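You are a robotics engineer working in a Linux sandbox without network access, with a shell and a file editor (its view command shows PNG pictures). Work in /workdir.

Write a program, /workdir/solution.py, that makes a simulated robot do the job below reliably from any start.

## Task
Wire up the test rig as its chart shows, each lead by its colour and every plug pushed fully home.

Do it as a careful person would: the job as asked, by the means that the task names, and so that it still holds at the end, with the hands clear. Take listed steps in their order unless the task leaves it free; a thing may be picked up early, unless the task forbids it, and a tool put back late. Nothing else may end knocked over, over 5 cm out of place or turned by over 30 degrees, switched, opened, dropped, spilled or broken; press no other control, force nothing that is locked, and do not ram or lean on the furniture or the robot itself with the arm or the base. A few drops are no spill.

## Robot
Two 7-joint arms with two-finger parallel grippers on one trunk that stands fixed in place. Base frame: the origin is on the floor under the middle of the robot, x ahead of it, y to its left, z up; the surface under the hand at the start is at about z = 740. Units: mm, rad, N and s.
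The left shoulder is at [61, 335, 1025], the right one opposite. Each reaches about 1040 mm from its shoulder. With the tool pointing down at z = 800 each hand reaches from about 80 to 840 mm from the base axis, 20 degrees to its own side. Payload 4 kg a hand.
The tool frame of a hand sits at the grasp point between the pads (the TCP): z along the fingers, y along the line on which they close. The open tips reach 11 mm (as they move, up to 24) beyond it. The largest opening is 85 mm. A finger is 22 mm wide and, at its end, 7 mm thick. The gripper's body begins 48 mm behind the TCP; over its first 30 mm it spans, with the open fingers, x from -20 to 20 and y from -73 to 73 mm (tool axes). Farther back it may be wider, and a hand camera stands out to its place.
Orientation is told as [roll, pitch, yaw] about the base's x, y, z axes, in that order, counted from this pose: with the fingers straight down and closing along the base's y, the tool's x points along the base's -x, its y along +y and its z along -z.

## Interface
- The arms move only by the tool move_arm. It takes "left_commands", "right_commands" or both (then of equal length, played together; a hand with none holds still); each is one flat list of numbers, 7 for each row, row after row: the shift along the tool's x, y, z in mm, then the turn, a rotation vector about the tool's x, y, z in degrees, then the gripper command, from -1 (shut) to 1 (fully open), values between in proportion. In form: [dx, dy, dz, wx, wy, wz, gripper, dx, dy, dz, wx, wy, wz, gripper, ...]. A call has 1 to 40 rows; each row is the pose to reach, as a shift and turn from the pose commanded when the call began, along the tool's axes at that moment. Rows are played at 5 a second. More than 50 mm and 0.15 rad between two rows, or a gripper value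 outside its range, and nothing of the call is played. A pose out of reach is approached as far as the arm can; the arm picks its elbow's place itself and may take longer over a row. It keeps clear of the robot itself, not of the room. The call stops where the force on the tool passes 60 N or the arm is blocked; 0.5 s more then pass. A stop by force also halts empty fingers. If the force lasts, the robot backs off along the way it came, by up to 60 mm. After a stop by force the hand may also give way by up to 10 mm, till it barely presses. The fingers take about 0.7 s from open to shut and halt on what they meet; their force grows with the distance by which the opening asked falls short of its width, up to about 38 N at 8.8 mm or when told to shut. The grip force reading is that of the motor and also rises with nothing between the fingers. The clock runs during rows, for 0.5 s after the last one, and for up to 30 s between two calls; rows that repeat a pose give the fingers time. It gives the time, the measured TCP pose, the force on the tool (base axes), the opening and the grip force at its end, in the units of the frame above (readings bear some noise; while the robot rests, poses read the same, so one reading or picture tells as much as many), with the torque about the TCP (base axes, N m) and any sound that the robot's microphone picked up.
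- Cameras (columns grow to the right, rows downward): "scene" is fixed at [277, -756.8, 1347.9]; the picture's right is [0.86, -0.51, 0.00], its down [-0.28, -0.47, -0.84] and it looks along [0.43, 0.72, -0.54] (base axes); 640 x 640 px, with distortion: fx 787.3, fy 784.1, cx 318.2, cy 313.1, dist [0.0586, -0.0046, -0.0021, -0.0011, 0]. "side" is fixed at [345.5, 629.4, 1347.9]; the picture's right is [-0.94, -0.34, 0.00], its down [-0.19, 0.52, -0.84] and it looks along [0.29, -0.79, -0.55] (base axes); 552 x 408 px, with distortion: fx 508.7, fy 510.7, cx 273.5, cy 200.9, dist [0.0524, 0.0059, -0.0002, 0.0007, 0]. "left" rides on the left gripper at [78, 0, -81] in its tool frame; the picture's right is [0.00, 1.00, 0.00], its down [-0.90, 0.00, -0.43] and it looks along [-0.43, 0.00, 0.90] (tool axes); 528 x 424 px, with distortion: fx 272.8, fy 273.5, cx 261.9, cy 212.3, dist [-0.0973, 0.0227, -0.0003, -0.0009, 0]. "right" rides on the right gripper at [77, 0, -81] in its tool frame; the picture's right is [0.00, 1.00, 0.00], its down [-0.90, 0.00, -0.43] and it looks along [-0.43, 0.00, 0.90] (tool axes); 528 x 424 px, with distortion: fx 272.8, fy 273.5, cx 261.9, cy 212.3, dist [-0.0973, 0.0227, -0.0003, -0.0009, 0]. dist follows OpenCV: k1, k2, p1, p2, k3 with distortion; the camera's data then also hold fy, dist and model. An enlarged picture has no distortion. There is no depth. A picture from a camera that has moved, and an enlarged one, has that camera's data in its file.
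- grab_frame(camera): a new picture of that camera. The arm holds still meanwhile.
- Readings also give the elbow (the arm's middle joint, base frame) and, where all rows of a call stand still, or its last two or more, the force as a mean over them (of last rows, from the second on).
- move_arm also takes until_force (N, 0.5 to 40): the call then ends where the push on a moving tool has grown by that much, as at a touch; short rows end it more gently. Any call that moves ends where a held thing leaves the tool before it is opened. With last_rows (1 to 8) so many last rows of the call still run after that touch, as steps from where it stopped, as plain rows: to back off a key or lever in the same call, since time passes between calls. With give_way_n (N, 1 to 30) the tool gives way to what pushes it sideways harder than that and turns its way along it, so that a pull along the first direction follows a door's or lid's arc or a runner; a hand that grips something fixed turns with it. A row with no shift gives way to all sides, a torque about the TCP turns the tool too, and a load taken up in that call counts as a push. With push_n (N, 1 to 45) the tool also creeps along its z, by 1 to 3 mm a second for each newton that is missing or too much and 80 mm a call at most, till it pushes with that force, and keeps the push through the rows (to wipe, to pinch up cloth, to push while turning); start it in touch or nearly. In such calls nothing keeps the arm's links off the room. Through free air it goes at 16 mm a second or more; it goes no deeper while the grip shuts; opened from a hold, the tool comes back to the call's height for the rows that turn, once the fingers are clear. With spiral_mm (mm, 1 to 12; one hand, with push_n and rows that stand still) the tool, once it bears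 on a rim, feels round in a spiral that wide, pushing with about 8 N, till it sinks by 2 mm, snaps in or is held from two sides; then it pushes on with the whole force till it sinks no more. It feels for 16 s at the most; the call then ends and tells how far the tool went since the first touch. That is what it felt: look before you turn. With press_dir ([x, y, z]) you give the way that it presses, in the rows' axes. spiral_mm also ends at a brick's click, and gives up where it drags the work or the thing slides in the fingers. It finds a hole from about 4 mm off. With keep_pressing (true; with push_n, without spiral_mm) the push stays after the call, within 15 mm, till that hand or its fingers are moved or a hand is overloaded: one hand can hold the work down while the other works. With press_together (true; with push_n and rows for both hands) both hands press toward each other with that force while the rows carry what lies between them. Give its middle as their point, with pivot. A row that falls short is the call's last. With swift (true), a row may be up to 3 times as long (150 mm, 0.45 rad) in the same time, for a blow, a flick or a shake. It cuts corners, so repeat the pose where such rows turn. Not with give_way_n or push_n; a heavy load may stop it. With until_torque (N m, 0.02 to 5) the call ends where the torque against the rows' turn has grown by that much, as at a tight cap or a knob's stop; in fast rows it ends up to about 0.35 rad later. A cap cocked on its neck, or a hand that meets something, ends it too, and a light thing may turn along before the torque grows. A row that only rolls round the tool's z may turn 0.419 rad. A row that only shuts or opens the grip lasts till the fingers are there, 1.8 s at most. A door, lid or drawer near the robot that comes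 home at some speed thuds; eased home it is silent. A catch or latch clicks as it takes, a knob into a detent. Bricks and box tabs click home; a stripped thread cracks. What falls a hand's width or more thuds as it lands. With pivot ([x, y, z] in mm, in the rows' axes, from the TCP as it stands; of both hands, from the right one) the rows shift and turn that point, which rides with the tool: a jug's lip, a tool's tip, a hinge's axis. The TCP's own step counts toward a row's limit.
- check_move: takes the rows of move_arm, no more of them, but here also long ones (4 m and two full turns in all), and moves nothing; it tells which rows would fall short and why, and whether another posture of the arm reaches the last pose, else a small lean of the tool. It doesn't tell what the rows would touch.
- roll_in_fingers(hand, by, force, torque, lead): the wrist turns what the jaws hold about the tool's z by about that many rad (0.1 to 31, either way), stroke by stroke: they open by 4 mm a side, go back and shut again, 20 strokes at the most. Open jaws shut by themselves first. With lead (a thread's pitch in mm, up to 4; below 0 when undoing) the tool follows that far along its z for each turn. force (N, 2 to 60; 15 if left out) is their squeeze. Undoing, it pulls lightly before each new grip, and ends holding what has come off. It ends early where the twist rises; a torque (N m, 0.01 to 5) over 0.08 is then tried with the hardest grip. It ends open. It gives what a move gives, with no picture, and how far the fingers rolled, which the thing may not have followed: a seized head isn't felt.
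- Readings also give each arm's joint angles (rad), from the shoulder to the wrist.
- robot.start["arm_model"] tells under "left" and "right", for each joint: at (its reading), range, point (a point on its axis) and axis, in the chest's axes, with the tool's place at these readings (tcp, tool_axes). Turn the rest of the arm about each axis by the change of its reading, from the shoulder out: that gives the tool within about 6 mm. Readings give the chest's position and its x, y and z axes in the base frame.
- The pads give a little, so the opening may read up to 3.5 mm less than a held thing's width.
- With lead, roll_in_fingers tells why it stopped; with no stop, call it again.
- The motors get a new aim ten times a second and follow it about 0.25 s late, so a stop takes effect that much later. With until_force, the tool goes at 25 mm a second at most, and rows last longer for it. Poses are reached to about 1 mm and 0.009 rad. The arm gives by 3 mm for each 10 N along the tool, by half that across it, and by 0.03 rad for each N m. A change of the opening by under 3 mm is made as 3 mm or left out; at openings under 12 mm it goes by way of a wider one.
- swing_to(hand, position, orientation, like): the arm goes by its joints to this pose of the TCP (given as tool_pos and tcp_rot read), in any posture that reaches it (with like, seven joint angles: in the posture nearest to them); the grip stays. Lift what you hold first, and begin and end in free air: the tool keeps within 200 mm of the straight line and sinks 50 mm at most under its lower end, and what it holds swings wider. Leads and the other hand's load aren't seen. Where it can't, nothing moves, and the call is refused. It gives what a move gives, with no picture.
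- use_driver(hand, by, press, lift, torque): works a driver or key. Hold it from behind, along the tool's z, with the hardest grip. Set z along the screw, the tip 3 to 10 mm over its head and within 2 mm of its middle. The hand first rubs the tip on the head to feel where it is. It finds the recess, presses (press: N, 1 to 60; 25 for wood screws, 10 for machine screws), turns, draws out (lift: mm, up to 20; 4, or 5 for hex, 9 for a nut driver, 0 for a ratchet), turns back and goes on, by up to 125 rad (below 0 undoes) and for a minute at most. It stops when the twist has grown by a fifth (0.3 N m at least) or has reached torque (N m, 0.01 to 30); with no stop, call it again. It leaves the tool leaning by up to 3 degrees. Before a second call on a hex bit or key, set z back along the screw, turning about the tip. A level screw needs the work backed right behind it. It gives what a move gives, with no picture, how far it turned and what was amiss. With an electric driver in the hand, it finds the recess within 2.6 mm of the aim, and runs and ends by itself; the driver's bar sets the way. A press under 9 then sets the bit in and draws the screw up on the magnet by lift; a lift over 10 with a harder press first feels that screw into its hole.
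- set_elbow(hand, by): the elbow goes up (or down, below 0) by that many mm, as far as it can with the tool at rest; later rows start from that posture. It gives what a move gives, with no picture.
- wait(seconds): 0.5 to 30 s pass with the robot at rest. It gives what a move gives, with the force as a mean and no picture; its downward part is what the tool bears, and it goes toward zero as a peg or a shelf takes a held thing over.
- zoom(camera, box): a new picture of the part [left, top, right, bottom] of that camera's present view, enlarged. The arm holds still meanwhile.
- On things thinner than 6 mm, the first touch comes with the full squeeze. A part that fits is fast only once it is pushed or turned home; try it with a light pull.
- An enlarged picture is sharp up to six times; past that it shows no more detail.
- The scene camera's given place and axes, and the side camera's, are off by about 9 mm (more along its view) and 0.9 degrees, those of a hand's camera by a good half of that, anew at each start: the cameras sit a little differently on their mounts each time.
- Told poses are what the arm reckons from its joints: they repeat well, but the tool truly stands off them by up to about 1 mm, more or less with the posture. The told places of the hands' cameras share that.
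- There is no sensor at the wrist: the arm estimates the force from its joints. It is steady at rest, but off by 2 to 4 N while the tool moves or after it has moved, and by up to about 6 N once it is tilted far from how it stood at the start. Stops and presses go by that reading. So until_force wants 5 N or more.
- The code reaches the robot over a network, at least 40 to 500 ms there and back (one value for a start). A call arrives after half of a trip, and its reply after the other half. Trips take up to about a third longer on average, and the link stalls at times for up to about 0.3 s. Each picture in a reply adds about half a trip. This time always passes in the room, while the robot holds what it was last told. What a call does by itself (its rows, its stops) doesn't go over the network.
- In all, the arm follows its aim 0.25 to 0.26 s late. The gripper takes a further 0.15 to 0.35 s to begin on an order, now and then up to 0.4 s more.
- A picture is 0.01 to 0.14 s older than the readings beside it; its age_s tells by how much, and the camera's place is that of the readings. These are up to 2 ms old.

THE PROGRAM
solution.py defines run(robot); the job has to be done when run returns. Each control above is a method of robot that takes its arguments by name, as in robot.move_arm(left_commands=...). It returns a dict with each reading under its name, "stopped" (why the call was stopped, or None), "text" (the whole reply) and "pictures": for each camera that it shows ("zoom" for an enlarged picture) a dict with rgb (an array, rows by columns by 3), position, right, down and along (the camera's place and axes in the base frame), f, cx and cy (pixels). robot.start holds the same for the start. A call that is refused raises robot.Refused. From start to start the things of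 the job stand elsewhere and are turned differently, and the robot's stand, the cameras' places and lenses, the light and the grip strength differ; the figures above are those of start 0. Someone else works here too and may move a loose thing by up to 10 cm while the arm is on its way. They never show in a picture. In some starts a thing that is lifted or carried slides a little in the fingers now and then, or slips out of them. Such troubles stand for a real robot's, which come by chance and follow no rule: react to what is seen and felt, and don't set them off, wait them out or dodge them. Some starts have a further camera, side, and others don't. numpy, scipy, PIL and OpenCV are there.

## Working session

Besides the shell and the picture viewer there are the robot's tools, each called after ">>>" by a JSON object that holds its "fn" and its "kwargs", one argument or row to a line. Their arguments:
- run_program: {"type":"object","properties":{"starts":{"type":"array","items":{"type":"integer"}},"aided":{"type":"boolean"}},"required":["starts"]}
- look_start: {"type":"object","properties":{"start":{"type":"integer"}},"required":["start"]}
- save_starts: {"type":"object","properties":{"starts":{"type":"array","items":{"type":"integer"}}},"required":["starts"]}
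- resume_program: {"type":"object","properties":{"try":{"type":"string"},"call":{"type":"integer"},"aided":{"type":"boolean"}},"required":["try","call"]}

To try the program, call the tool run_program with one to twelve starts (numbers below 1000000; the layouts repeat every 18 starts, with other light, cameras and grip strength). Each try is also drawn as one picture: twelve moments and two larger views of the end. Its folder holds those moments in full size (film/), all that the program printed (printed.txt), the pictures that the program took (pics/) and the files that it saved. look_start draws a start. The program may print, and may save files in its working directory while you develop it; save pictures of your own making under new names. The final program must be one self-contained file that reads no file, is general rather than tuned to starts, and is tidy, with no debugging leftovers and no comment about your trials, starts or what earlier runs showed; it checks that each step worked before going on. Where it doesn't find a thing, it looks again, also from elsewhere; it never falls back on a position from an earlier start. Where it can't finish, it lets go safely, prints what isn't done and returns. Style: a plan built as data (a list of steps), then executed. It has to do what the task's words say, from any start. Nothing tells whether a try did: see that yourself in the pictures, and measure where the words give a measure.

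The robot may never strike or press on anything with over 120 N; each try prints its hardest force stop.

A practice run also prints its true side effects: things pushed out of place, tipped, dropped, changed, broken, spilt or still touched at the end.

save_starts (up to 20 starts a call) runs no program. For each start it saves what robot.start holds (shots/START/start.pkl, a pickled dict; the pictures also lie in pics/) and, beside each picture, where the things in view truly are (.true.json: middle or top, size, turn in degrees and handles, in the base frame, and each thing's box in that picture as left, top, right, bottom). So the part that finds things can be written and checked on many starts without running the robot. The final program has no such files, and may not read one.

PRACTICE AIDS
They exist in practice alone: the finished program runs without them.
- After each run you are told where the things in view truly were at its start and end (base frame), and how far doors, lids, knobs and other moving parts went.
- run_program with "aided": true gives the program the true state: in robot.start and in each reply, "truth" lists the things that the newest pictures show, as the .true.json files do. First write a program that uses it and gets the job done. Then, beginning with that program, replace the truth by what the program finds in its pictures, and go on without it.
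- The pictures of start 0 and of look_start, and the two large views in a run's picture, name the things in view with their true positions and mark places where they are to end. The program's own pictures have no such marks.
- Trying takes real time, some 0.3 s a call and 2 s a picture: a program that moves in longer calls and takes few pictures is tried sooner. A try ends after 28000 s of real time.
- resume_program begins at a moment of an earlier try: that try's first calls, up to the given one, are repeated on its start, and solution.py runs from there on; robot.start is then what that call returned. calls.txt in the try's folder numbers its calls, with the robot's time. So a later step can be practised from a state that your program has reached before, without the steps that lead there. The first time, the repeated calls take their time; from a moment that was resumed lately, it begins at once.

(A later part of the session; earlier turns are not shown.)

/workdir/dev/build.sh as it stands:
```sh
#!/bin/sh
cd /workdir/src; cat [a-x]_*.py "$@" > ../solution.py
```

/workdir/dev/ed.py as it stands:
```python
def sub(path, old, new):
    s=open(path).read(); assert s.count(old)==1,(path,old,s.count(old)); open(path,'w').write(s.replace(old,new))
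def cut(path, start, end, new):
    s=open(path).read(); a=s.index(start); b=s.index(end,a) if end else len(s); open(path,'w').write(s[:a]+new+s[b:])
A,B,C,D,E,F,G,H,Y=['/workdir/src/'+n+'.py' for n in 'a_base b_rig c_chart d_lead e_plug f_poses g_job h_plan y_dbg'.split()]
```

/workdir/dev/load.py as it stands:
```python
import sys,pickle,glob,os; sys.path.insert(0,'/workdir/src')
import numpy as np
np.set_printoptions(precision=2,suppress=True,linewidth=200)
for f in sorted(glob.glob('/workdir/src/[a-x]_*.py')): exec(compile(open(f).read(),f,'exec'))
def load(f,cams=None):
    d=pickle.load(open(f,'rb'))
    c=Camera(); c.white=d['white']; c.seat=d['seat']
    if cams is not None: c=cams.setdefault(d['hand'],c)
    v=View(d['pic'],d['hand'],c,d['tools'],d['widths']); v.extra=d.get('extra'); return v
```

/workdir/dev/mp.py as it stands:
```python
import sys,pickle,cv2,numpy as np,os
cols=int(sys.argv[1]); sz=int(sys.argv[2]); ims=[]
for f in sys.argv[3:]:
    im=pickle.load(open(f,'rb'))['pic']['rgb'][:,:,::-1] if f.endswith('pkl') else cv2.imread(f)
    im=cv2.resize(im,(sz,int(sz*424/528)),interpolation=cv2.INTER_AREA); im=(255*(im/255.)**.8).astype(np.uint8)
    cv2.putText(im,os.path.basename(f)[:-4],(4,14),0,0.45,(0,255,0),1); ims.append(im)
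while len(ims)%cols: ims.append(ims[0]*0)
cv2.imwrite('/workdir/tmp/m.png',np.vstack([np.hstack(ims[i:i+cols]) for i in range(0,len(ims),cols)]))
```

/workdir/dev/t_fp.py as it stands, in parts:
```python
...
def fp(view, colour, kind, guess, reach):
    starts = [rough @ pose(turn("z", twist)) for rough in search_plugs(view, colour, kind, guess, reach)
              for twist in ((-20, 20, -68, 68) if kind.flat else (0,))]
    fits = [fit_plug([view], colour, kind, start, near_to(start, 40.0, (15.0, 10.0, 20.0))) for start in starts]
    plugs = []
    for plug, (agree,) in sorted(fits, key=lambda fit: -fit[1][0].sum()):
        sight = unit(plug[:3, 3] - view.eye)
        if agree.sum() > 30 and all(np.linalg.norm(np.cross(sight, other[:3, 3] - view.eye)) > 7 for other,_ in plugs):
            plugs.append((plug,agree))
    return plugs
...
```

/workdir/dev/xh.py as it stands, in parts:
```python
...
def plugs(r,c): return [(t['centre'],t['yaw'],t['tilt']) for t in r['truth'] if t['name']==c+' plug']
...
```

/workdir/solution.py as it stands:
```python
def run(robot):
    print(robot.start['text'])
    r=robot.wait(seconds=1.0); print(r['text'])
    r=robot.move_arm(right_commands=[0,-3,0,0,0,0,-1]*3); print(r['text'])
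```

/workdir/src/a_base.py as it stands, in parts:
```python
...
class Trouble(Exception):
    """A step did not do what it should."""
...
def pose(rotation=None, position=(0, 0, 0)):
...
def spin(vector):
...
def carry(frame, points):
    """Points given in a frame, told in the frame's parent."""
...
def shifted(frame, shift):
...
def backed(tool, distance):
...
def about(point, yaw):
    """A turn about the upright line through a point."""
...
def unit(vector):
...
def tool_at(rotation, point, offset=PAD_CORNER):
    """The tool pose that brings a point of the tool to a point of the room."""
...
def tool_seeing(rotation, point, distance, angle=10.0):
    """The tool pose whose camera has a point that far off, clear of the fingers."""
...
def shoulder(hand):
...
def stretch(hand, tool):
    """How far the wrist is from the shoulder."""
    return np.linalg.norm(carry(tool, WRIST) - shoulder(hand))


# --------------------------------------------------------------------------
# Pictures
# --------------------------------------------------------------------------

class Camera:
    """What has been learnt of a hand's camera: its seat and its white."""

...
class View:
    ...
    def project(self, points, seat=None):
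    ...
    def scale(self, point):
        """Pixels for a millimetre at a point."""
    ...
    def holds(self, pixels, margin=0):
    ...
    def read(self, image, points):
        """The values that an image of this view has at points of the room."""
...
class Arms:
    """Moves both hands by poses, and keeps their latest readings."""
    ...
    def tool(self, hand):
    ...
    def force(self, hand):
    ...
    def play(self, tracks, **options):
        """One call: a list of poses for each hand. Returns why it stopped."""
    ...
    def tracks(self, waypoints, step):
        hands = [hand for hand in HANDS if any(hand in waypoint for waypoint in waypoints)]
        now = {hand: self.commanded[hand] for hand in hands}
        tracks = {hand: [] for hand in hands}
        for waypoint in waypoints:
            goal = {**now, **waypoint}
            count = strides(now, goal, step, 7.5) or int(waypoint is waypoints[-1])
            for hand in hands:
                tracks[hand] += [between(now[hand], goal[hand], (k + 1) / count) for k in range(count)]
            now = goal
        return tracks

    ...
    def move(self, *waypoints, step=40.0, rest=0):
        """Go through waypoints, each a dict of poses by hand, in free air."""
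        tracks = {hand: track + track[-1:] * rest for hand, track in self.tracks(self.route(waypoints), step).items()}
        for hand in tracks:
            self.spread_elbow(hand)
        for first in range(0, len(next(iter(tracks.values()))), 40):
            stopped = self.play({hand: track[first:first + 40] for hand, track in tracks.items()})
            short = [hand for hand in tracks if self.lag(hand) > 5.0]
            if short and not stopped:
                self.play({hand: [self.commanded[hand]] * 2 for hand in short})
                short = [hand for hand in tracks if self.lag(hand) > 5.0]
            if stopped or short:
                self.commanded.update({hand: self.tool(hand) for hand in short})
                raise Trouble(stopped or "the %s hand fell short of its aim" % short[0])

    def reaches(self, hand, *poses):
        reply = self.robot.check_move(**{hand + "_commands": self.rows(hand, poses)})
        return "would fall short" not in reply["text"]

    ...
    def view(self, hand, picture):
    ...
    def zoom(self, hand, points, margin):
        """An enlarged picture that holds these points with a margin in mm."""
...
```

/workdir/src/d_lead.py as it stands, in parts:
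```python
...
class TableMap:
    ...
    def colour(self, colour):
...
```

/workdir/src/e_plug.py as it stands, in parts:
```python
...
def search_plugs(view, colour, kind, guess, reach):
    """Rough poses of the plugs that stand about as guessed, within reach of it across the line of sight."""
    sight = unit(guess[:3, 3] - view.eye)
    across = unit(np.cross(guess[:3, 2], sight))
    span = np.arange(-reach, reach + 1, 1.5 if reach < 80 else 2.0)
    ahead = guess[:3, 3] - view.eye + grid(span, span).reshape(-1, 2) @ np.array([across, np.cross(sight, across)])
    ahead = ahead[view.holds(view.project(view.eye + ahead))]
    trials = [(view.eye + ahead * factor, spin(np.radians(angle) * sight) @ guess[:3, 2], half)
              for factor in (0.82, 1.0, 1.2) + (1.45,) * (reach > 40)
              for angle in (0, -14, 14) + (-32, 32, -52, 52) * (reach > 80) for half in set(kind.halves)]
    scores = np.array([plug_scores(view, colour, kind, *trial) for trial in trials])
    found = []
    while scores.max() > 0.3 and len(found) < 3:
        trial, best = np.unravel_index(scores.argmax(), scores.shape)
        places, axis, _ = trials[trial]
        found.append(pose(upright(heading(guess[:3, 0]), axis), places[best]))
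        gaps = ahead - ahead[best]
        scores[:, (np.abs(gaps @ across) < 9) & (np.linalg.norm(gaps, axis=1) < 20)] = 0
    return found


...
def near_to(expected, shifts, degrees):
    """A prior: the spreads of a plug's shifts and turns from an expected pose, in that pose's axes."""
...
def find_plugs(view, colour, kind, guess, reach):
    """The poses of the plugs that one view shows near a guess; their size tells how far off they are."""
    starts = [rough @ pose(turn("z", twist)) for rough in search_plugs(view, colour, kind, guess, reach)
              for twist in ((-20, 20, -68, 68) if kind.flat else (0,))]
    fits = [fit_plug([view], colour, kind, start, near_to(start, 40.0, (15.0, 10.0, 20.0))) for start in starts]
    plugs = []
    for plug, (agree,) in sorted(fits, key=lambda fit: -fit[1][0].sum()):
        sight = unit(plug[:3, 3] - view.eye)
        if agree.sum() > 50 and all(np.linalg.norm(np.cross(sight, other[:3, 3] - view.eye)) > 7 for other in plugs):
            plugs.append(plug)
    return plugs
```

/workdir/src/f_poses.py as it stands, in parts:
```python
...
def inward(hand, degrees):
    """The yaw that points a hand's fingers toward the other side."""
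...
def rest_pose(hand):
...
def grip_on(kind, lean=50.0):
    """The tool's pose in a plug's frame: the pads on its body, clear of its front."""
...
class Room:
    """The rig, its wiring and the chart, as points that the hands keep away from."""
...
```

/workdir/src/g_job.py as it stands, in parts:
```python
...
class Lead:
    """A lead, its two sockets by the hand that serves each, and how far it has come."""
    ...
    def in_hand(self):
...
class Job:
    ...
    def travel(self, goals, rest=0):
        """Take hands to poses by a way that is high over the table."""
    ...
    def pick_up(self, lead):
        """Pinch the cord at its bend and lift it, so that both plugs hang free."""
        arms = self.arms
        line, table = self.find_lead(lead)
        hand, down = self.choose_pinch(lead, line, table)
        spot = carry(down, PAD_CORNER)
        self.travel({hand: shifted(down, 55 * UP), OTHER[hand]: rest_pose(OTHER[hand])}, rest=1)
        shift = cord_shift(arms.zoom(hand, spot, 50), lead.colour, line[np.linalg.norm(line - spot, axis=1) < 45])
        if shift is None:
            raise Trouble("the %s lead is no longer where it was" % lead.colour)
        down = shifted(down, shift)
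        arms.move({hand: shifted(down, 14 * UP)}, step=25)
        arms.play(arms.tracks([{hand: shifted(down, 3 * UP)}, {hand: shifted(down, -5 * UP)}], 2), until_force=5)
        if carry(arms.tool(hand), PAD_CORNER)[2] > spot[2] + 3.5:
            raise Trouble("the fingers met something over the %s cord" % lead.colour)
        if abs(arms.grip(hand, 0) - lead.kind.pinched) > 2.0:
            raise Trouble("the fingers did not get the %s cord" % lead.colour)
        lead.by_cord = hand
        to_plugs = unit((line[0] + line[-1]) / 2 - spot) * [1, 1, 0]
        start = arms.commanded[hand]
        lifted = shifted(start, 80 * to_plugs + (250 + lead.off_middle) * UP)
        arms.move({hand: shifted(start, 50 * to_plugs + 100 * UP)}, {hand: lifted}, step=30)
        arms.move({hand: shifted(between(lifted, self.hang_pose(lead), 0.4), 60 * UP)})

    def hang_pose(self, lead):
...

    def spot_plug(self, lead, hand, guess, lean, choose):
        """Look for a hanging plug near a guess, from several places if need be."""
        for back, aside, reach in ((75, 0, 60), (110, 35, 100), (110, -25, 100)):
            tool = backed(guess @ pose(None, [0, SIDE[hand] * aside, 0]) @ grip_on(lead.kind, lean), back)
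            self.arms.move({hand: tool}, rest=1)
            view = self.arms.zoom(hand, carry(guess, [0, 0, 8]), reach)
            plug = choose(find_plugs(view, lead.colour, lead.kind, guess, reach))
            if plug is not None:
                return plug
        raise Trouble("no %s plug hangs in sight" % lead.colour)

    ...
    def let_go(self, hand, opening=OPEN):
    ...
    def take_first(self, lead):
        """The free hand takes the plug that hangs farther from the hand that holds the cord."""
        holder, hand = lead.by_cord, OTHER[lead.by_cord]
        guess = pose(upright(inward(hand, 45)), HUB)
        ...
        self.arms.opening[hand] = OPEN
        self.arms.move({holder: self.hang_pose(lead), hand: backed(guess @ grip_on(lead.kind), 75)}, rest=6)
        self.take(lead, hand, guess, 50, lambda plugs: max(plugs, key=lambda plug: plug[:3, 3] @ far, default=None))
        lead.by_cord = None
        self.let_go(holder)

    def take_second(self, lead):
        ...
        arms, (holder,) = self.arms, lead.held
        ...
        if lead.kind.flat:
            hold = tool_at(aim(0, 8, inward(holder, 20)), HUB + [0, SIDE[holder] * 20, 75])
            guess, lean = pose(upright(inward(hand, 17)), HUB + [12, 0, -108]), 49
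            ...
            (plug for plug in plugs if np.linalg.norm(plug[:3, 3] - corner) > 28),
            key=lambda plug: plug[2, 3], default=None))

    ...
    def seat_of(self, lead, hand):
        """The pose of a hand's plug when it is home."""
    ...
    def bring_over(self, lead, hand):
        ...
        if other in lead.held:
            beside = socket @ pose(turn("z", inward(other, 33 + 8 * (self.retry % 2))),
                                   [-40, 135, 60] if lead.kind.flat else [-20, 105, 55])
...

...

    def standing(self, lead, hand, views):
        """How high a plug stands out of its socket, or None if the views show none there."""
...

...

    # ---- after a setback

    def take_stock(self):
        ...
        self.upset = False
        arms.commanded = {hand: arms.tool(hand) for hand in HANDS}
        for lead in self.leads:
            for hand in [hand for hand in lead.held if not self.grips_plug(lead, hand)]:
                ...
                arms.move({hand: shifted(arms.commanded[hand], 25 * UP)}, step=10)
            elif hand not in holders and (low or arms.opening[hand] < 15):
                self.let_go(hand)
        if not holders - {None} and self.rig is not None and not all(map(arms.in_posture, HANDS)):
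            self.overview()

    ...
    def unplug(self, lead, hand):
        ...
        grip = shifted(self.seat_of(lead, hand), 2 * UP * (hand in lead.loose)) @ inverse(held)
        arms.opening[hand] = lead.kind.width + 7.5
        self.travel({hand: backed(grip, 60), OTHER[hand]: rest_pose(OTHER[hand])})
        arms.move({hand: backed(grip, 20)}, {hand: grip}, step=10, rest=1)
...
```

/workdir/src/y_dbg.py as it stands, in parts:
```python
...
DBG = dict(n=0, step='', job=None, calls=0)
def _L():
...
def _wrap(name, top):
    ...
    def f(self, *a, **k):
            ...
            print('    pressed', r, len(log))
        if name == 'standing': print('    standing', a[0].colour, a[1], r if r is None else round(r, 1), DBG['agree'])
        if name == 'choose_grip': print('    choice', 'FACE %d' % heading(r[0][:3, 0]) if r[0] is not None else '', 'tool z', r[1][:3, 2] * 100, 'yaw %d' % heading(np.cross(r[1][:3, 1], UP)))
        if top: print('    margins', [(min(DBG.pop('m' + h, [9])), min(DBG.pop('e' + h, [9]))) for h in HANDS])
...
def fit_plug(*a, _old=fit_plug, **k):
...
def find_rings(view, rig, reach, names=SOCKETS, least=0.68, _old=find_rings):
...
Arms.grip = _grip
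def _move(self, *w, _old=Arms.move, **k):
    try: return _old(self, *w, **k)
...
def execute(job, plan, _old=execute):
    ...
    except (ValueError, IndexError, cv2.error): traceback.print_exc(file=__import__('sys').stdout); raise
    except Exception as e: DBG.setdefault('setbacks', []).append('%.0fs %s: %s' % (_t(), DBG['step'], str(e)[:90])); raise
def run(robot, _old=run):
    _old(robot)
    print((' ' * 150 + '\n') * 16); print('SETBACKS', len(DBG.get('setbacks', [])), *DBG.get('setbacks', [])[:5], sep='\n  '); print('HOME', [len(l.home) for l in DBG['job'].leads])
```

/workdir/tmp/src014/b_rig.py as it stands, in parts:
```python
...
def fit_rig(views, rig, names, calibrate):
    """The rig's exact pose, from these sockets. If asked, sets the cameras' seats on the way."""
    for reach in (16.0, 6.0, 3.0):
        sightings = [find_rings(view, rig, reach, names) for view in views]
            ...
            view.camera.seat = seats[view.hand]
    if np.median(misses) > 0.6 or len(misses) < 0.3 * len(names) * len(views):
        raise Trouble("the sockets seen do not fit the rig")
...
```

```bash
cd /workdir; python3 - <<'E'
exec(open('/workdir/dev/ed.py').read())
sub(E,"(0, -14, 14) + (-32, 32, -52, 52) * (reach > 80)","(0, -14, 14) + (-32, 32, -50, 50, -68, 68) * (reach > 40)")
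sub(E,"""        if agree.sum() > 50 and all(np.linalg.norm(np.cross(sight, other[:3, 3] - view.eye)) > 7 for other in plugs):
            plugs.append(plug)
""","""        likely = (agree.sum() > max(45, 0.58 * len(agree)) and abs(sight @ plug[:3, 2]) < 0.93
                  and 0.65 < view.scale(plug[:3, 3]) / view.scale(guess[:3, 3]) < 1.7)
        if likely and all(np.linalg.norm(np.cross(sight, other[:3, 3] - view.eye)) > 7 for other in plugs):
            plugs.append(plug)
""")
sub(B,"for reach in (16.0, 6.0, 3.0):","for reach in (23.0, 6.0, 3.0):")
sub(B,"np.median(misses) > 0.6","np.median(misses) > 1.1")
E
cd dev; python3 - <<'E'
s=open('t_fp.py').read()
s=s.replace("if agree.sum() > 30 and all(","if agree.sum() > max(45, 0.58 * len(agree)) and abs(sight @ plug[:3, 2]) < 0.93 and 0.65 < view.scale(plug[:3, 3]) / view.scale(guess[:3, 3]) < 1.7 and all(")
open('t_fp.py','w').write(s)
E
OMP_NUM_THREADS=1 python3 t_fp.py
```

```text
214 time 0.9592567893946282 good 319
[[  0.17  45.03  63.     0.73   0.67  29.64   0.58]
 [  0.51  54.97  75.     0.8    1.16  40.56   0.67]
 [  0.65  70.    77.     0.92   2.2   50.21   0.75]
 [  0.92  81.26 102.8    0.95   3.51  59.06   0.81]
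 [  2.09  95.5  105.     1.01   7.79  62.9    0.91]
 [  6.16 102.91 109.     1.21  60.78  81.71   0.96]
 [  7.52 104.35 110.     1.28  90.46  88.66   0.98]]
014_start1/015_blue_takefirst_left.pkl [1.6, 104.3, 110.0, 0.8, 11.2, 78.0] [8.8, 102.5, 107.0, 0.9, 4.9, 70.6]
014_start1/031_yellow_takefirst_left.pkl [13.2, 99.5, 106.0, 1.0, 4.6, 64.9] [14.7, 94.9, 104.0, 1.0, 6.6, 62.6]
014_start12/030_yellow_takefirst_left.pkl [2.9, 98.9, 104.0, 1.0, 14.2, 59.8] [13.6, 76.5, 91.0, 1.1, 23.3, 74.0]
014_start13/113_green_takesecond_right.pkl [26.2, 94.1, 110.0, 1.1, 26.8, 87.7]
014_start13/131_green_takefirst_left.pkl [3.3, 83.6, 100.0, 1.0, 62.9, 49.3] [9.7, 59.2, 90.0, 1.0, 93.2, 48.0]
014_start14/015_blue_takefirst_left.pkl [12.8, 102.8, 109.0, 0.7, 17.0, 80.1] [10.9, 102.6, 109.0, 0.7, 16.6, 79.8]
014_start6/030_yellow_takefirst_left.pkl [2.4, 98.9, 106.0, 1.0, 15.4, 63.1] [32.9, 46.9, 78.0, 1.2, 32.6, 67.5]
014_start6/048_orange_takesecond_right.pkl [2.1, 96.6, 104.0, 1.0, 14.2, 56.4] [40.0, 46.3, 71.0, 1.0, 29.6, 61.5]
014_start7/090_purple_takesecond_left.pkl
016_start13/061_orange_takesecond_right.pkl [3.4, 88.0, 103.0, 1.0, 13.7, 56.2] [8.3, 62.6, 75.0, 1.2, 18.0, 73.4]
016_start16/015_blue_takefirst_left.pkl [13.6, 97.4, 102.0, 1.3, 26.4, 51.9] [9.9, 87.3, 91.0, 1.3, 27.3, 50.5]
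016_start16/091_green_takefirst_left.pkl [3.0, 101.8, 106.0, 1.0, 63.4, 77.7] [1.2, 95.5, 106.0, 1.0, 5.1, 67.7] [8.4, 59.7, 99.0, 1.1, 96.6, 42.8]
016_start16/093_green_takesecond_right.pkl [2.7, 90.7, 109.0, 1.0, 63.6, 83.1] [9.0, 75.1, 101.0, 1.1, 96.7, 46.8]
016_start16/105_green_takesecond_right.pkl [9.8, 71.7, 109.0, 1.1, 16.4, 81.7]
016_start3/015_blue_takefirst_left.pkl [9.3, 94.5, 102.0, 1.2, 19.1, 53.0] [9.1, 92.8, 99.0, 1.2, 19.4, 53.9]
016_start7/072_purple_takesecond_left.pkl [1.3, 95.3, 105.0, 0.9, 6.7, 64.5] [118.6, 76.0, 95.0, 1.5, 64.9, 29.1]
016_start16/099_green_takesecond_right.pkl [6.8, 81.6, 109.0, 1.1, 61.3, 83.0] [8.4, 59.8, 81.0, 1.1, 87.7, 23.3]
```

```bash
cd /workdir; python3 - <<'E'
exec(open('/workdir/dev/ed.py').read())
cut(E,"    plugs = []\n    for plug, (agree,) in sorted(fits",None,'''    plugs, sights = [], []
    for plug, (agree,) in sorted(fits, key=lambda fit: -fit[1][0].sum()):
        sight = carry(plug, [0, 0, kind.length / 2]) - view.eye
        likely = (agree.sum() > max(45, 0.58 * len(agree)) and abs(unit(sight) @ plug[:3, 2]) < 0.93
                  and 0.6 < np.linalg.norm(plug[:3, 3] - view.eye) / np.linalg.norm(guess[:3, 3] - view.eye) < 1.42)
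        if likely and all(np.linalg.norm(np.cross(sight, other)) > 7 for other in sights):
            plugs.append(plug)
            sights.append(unit(sight))
    return plugs


''')
sub(G,"key=lambda plug: plug[2, 3], default=None))","key=lambda plug: np.linalg.norm((plug - guess)[:3, 3]), default=None))")

# moves: count from the measured pose; ease poses near the shoulder
cut(A,"        for first in range(0, len(next(iter(tracks.values()))), 40):","    def reaches(",'''        for first in range(0, len(next(iter(tracks.values()))), 40):
            stopped = self.play({hand: track[first:first + 40] for hand, track in tracks.items()})
            if not stopped and max(map(self.lag, tracks)) > 5.0:
                stopped = self.play({hand: [self.commanded[hand]] * 2 for hand in tracks})
            short = [hand for hand in tracks if self.lag(hand) > 5.0]
            for hand in tracks:
                if (rest or short) and np.linalg.norm(self.force(hand)) < 12.0:
                    self.commanded[hand] = self.tool(hand)
            if stopped or short:
                raise Trouble(stopped or "the %s hand fell short of its aim" % short[0])

''')
sub(A,"""        for waypoint in waypoints:
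            goal = {**now, **waypoint}
            least =""","""        for waypoint in waypoints:
            waypoint = {hand: eased(hand, tool) for hand, tool in waypoint.items()}
            goal = {**now, **waypoint}
            least =""")
sub(A,'''    return np.linalg.norm(carry(tool, WRIST) - shoulder(hand))
''','''    return np.linalg.norm(carry(tool, WRIST) - shoulder(hand))


def eased(hand, tool, least=275.0):
    """A pose, set more upright if that is needed to keep the wrist so far from the shoulder."""
    axis = unit(np.cross(UP, tool[:3, 2]) + 1e-9)
    trials = (pose(spin(axis * angle) @ tool[:3, :3], tool[:3, 3]) for angle in np.radians(np.arange(0, 41, 2)))
    return next((trial for trial in trials if stretch(hand, trial) >= least), tool)
''')
sub(G,"        arms.commanded = {hand: arms.tool(hand) for hand in HANDS}\n","")
E
cd dev; python3 - <<'E'
from load import *
T=pose(aim(-33,56),[529,200,860]); print(stretch('left',T)); U=eased('left',T,300); print(stretch('left',U),U[:3,2],T[:3,2])
E
cd ..; python3 dev/mp.py 2 500 runs/016_start7/072_*.pkl runs/014_start7/090_*.pkl
```

```text
252.64727454070268
302.01833263358503 [ 0.56 -0.36 -0.74] [ 0.7  -0.45 -0.56]
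```

View /workdir/tmp/m.png

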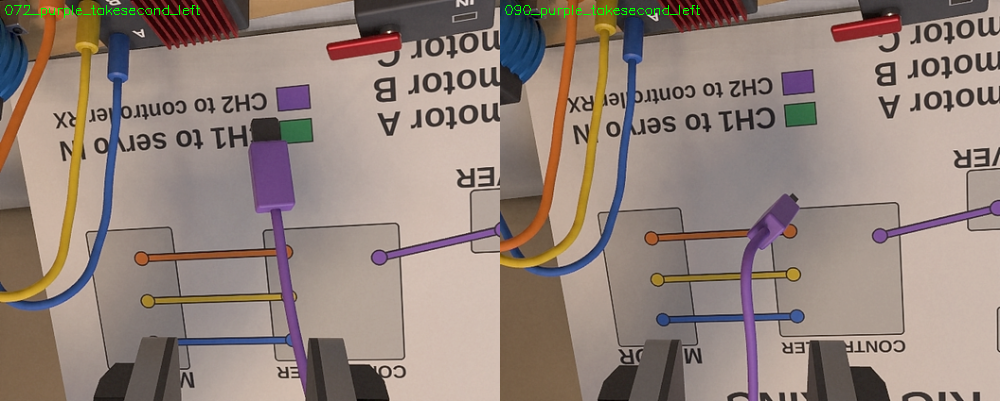

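```bash
cd /workdir/dev; cat > t_st.py <<'E'
exec(open('load.py').read())
W={'blue':('controller A','motor A'),'yellow':('controller B','motor B'),'orange':('controller C','motor C'),'purple':('receiver CH2','controller RX'),'green':('servo IN','receiver CH1')}
for run in sorted(glob.glob('../runs/016_*')):
    fs=sorted(glob.glob(run+'/*inspect*.pkl'))[:8]
    for f in fs:
        v=load(f); rig=v.extra['rig']; H={}
        for c,ends in W.items():
            kind=FLAT if ends[0] in SLOTS else ROUND
            for n in ends:
                seat=rig@pose(None,SOCKETS[n])
                if not v.holds(v.project(seat[:3,3]),10): continue
                fits=[fit_plug([v],c,kind,shifted(seat,h*UP),near_to(seat,(1,1,20),(3,3,3))) for h in (0,4)]
                p,(ag,)=max(fits,key=lambda f:f[1][0].sum())
                H[n]=(p[2,3]-seat[2,3],ag.sum())
        m=np.median([h for h,a in H.values() if a>45])
        print(f[12:20],f[-9:-4],'%.1f'%m,' '.join('%s:%s'%(n[0]+n[-2:].strip(),'%.1f'%(h-m) if a>45 else '(%d)'%a) for n,(h,a) in H.items()))
E
python3 t_st.py
```

```text
start0/0 _left -0.0 cA:(32) rH2:-0.0 cRX:0.4 sIN:0.0 rH1:-0.7
start0/0 right -0.8 rH2:0.5 cRX:0.1 sIN:-0.1 rH1:-0.1
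start0/0 _left 0.0 cA:(39) mA:-0.2 cB:0.5 mB:-0.2 cC:0.3 mC:-0.2 cRX:0.2
start0/0 right 0.3 cA:-0.9 mA:-0.8 cB:0.1 mB:-0.1 cC:0.1 mC:0.1
start1/1 _left -0.4 cA:0.0 rH2:0.1 cRX:0.7 sIN:-0.3 rH1:-0.6
start1/1 right -1.2 rH2:0.4 cRX:0.2 sIN:-0.3 rH1:-0.2
start1/1 _left 0.2 cA:-0.2 mA:-0.0 cB:0.3 mB:-0.0 cC:0.3 mC:0.0
start1/1 right -0.1 cA:-1.0 mA:-1.0 cB:0.2 mB:-0.2 cC:0.4 mC:0.3
start12/ _left -0.6 cA:1.0 rH2:-0.0 cRX:1.0 sIN:0.0 rH1:-0.3
start12/ right -1.4 rH2:0.5 cRX:0.1 sIN:-0.5 rH1:-0.1
start12/ _left 0.6 cA:-0.2 mA:-0.1 cB:0.0 mB:-0.0 cC:0.5 mC:0.1
start12/ right -0.5 cA:-0.9 mA:-1.1 cB:0.2 mB:-0.2 cC:0.6 mC:0.2
start13/ _left 0.7 cA:0.0 rH2:-0.8 cRX:0.3 sIN:0.0 rH1:-1.3
start13/ right -0.8 rH2:0.1 cRX:0.3 sIN:-0.1 rH1:-0.2
start13/ _left 1.3 cA:-0.1 mA:0.2 cB:0.0 mB:0.1 cC:0.1 mC:-0.1 cRX:-0.4
start13/ right 0.5 cA:-1.0 mA:-0.6 cB:-0.0 mB:0.0 cC:0.2 mC:0.5
start14/ _left -1.0 cA:0.0 rH2:-0.4 cRX:0.6 sIN:0.0 rH1:-1.0
start14/ right -0.4 rH2:0.5 cRX:0.1 sIN:-0.1 rH1:-0.1
start14/ _left -0.4 cA:-0.4 mA:-0.1 cB:-0.0 mB:0.0 cC:0.4 mC:0.1 cRX:0.0
start14/ right 0.6 cA:-0.9 mA:-0.8 cB:0.2 mB:-0.2 cC:0.3 mC:0.3
start16/ _left -0.4 cA:0.2 rH2:-0.3 cRX:0.8 sIN:0.0 rH1:-0.9
start16/ right -0.9 rH2:0.2 cRX:0.1 sIN:-0.1 rH1:-0.3
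start16/ _left 0.1 cA:-0.3 mA:(41) cB:0.2 mB:-0.1 cC:0.5 mC:0.0
start16/ right 0.1 cA:-0.8 mA:-0.9 cB:0.2 mB:-0.2 cC:0.4 mC:0.2
start2/0 _left -0.1 cA:0.5 rH2:-0.8 cRX:0.8 sIN:0.0 rH1:-0.9
start2/0 right -0.9 rH2:0.1 cRX:0.2 sIN:-0.1 rH1:-0.2
start2/0 _left 0.3 cA:-0.4 mA:0.0 cB:0.0 mB:-0.1 cC:0.2 mC:-0.2 cRX:0.2
start2/0 right -0.3 cA:-1.0 mA:-0.5 cB:0.0 mB:-0.0 cC:0.2 mC:0.2
start3/0 _left -0.9 cA:0.0 rH2:-0.2 cRX:0.7 sIN:0.0 rH1:-0.9
start3/0 right -1.3 rH2:0.3 cRX:0.1 sIN:-0.7 rH1:-0.1
start3/0 _left -0.2 cA:-0.4 mA:-0.2 cB:0.1 mB:-0.1 cC:0.4 mC:0.1 cRX:0.0
start3/0 right -0.7 cA:-1.0 mA:-0.9 cB:0.2 mB:-0.2 cC:0.3 mC:0.4
start5/0 _left -0.0 cA:0.2 rH2:-0.3 cRX:0.9 sIN:0.0 rH1:-0.6
start5/0 right -0.6 rH2:0.4 cRX:0.1 sIN:-0.2 rH1:-0.1
start5/0 _left 0.2 cA:-0.1 mA:-0.0 cB:0.3 mB:-0.0 cC:0.7 mC:0.0
start5/0 right 0.3 cA:-0.9 mA:-0.6 cB:-0.0 mB:0.0 cC:0.3 mC:0.2
start7/1 _left 1.5 cA:0.7 rH2:-0.9 cRX:0.0 sIN:0.1 rH1:-1.7
start7/1 right -1.1 rH2:-0.1 cRX:0.4 sIN:0.1 rH1:-0.2
start7/1 _left 2.3 cA:0.2 mA:(41) cB:0.0 mB:0.0 cC:-0.1 mC:-0.2
start7/1 right 0.1 cA:-0.9 mA:-0.2 cB:0.0 mB:-0.0 cC:0.1 mC:0.2
start7/1 _left 2.1 cA:-0.2 mA:0.4 cB:0.0 mB:0.0 cC:-0.0 mC:-0.1
start7/1 right 0.1 cA:-0.7 mA:(27) cB:-0.3 mB:(38) cC:0.3 mC:0.4
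start7/1 _left 2.1 mA:0.4 cB:-0.1 mB:0.0 cC:-0.2 mC:0.2
start7/1 right 0.9 cA:(42) mA:(42) cB:-0.9 mB:0.4 cC:-0.4 mC:0.6
```

```bash
cd /workdir; python3 - <<'E'
exec(open('/workdir/dev/ed.py').read())
cut(G,"    def standing(self, lead, hand, views):","    # ---- after a setback",'''    def standing(self, ends, view):
        """For the plugs that a view shows in their sockets: how far each stands out more than the rest."""
        heights = {}
        for lead, hand in ends:
            seat = self.seat_of(lead, hand)
            prior = near_to(seat, (1, 1, 20), (3, 3, 3))
            fits = [fit_plug([view], lead.colour, lead.kind, shifted(seat, height * UP), prior) for height in (0, 4)]
            plug, (agree,) = max(fits, key=lambda fit: fit[1][0].sum())
            if agree.sum() > 45:
                heights[lead, hand] = plug[2, 3] - seat[2, 3]
        level = np.clip(np.median([*heights.values()] or [0]), -2.5, 2.5)
        return {end: height - level for end, height in heights.items()}

    def inspect(self):
        """Look at every plug that was pushed in, from both sides; a doubtful one again from elsewhere."""
        doubts = {(lead, hand): [] for lead in self.leads for hand in lead.home}
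        for yaw, lean in ((35, 32), (15, 40), (45, 15)):
            if not doubts:
                break
            self.travel({hand: tool_seeing(aim(inward(hand, yaw), lean), carry(self.rig, [-10, 40 + SIDE[hand] * 75, 10]),
                                           340, 22) for hand in HANDS}, rest=1)
            for kind in {lead.kind for lead, _ in doubts}:
                ends = [(lead, hand) for lead in self.leads if lead.kind is kind for hand in lead.home]
                points = [self.seat_of(*end)[:3, 3] + 10 * UP for end in ends]
                views = [self.arms.zoom(hand, points, 22) for hand in HANDS]
                seen = [self.standing(ends, view) for view in views]
                for lead, hand in [end for end in ends if end in doubts]:
                    heights = [found[lead, hand] for found in seen if (lead, hand) in found]
                    if heights and min(heights) < 1.2:
                        del doubts[lead, hand]
                    elif heights:
                        doubts[lead, hand].append("high")
                    elif any(find_rings(view, self.rig, 3.0, [lead.sockets[hand]], 0.8) for view in views):
                        doubts[lead, hand].append("empty")
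        for (lead, hand), findings in doubts.items():
            if len(findings) > 1:
                lead.home.discard(hand)
                lead.loose |= {hand} if "high" in findings else set()
            else:
                print("the %s plug snapped into %s, but can't be seen there" % (lead.colour, lead.sockets[hand]))
        if any(len(findings) > 1 for findings in doubts.values()):
            raise Trouble("not every plug is home")
        self.inspected = True

''')
sub(G,"""        if carry(arms.tool(hand), PAD_CORNER)[2] > spot[2] + 3.5:
            raise Trouble("the fingers met something over the %s cord" % lead.colour)
""","""        height = carry(arms.tool(hand), PAD_CORNER)[2] - spot[2]
        if height > 3.5:
            raise Trouble("the fingers met something over the %s cord" % lead.colour)
        arms.play({hand: [shifted(arms.commanded[hand], -UP * np.clip(height + 1.5, 0, 3.5))] * 2})
""")
sub(G,"inward(other, 33 + 8 * (self.retry % 2))","inward(other, (39 if lead.kind.flat else 33) + 7 * (self.retry % 2))")
sub(G,"""        self.arms.move({holder: self.hang_pose(lead), hand: backed(guess @ grip_on(lead.kind), 75)}, rest=6)
""","""        hang = self.other_side(hand) @ self.hang_pose(lead)
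        self.arms.move({holder: hang, hand: backed(guess @ grip_on(lead.kind), 75)}, rest=6)
""")
sub(G,"hold = tool_at(aim(0, 8, inward(holder, 20)), HUB + [0, SIDE[holder] * 20, 75])","hold = self.other_side(hand) @ tool_at(aim(0, 8, inward(holder, 20)), HUB + [0, SIDE[holder] * 20, 75])")
sub(G,"    def spot_plug(self",'''    def other_side(self, hand):
        """A turn that shows a hand another side of the hanging lead after each failure."""
        return about(HUB, inward(hand, 35 * (self.retry % PATIENCE)))

    def spot_plug(self''')
sub(G,"""            elif hand not in holders and (low or arms.opening[hand] < 15):
                self.let_go(hand)
""","""            elif hand not in holders and (low or arms.opening[hand] < 15):
                self.let_go(hand)
                self.travel({hand: rest_pose(hand)})
""")
sub(Y,"        if name == 'standing': print('    standing', a[0].colour, a[1], r if r is None else round(r, 1), DBG['agree'])\n","        if name == 'standing': print('    standing', a[1].hand, ['%s%s %.1f' % (l.colour[0], h[0], v) for (l, h), v in r.items()])\n")
E
cd dev; python3 - <<'E'
from load import *
W={'blue':('controller A','motor A'),'yellow':('controller B','motor B'),'orange':('controller C','motor C'),'purple':('receiver CH2','controller RX'),'green':('servo IN','receiver CH1')}
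rig=pose(None,[665,-45,789]); chart=pose(None,[850,-20,740])
class J(Job):
    def __init__(s): s.rig=rig; s.chart=chart
j=J(); L=[Lead(c,e) for c,e in W.items()]
for i,l in enumerate(L):
    for h in HANDS:
        g=j.seat_of(l,h)@grip_on(l.kind); out=[]
        for wired in (L[:i],L[:i]+L[i+1:]):
            r=Room(rig,chart,[x.sockets.values() for x in wired]); out.append(r.gap(g,j.seat_of(l,h)[2,3]+10))
        print(l.colour,h,np.round(out,1))
E
```

```text
blue left [ 33.2 -23.8]
blue right [186.  -20.2]
yellow left [ -4.6 -18.8]
yellow right [ -4.8 -18.3]
orange left [ -4.6 -13.5]
orange right [-4.8 -4.8]
purple left [26.2 -5.5]
purple right [3.8 3.8]
green left [-18.9 -18.9]
green right [-5.5 -5.5]
```

```bash
cd /workdir; python3 - <<'E'
exec(open('/workdir/dev/ed.py').read())
sub(G,'''        arms.opening[hand] = lead.kind.width + 7.5
''','''        later = [other.sockets.values() for other in self.leads[self.leads.index(lead) + 1:] if len(other.home) == 2]
        if Room(self.rig, self.chart, later).gap(grip, self.seat_of(lead, hand)[2, 3] + 10) < -8:
            raise Trouble("other leads stand in the way to %s" % lead.sockets[hand])
        arms.opening[hand] = lead.kind.width + 7.5
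''')
sub(Y,"    print((' ' * 150 + '\\n') * 16); print('SETBACKS', len(DBG.get('setbacks', [])), *DBG.get('setbacks', [])[:5], sep='\\n  '); print('HOME', [len(l.home) for l in DBG['job'].leads])",
"    print(' ' * 2500); print('SETBACKS', len(DBG.get('setbacks', [])), *DBG.get('setbacks', [])[:8], sep='\\n  '); print('HOME', [len(l.home) for l in DBG['job'].leads], 'lag', np.percentile(DBG['lag'], [50, 90, 100]))")
sub(Y,"def _move(self, *w, _old=Arms.move, **k):","""def _lag(self, hand, _old=Arms.lag):
    r = _old(self, hand); DBG.setdefault('lag', []).append(r); return r
Arms.lag = _lag
def _move(self, *w, _old=Arms.move, **k):""")
sub(Y,"str(e)[:90]","str(e)[:70]")
E
cat > src/y_fault.py <<'E'

import os
START = int(os.getcwd().split('start')[-1]) if 'start' in os.getcwd() else 0
FAULTS = [('takefirst', 1, 'holder'), ('measureplugs', 1, 'left'), ('pluginR', 2, 'right'), ('pluginL', 1, 'left'), ('takesecond', 1, 'holder'),
          ('pluginR', 2, 'left'), ('measureplugs', 1, 'right'), ('pickup', 2, 'holder')]
FIRED = set(); CNT = Counter()
def _fmove(self, *w, _old=Arms.move, **k):
    _old(self, *w, **k)
    lead = _L()
    if lead is None or not lead.in_hand() or lead.colour in FIRED or lead.in_the_way: return
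    i = DBG['job'].leads.index(lead)
    if (i + START) % 2 and i < 3: return
    step, n, hand = FAULTS[(START + 3 * i) % len(FAULTS)]
    if DBG['step'] != step: return
    CNT[lead.colour] += 1
    if CNT[lead.colour] < n: return
    FIRED.add(lead.colour)
    if hand == 'holder': hand = lead.by_cord or next(iter(lead.held))
    self.opening[hand] = 20.0; self.play({hand: [self.commanded[hand]] * 6}); self.opening[hand] = 0; self.play({hand: [self.commanded[hand]] * 4})
    raise Trouble('FAULT %s %s' % (lead.colour, hand))
Arms.move = _fmove
E
dev/build.sh y_dbg.py y_fault.py; python3 -c "import solution"
```

```text
(no output)
```

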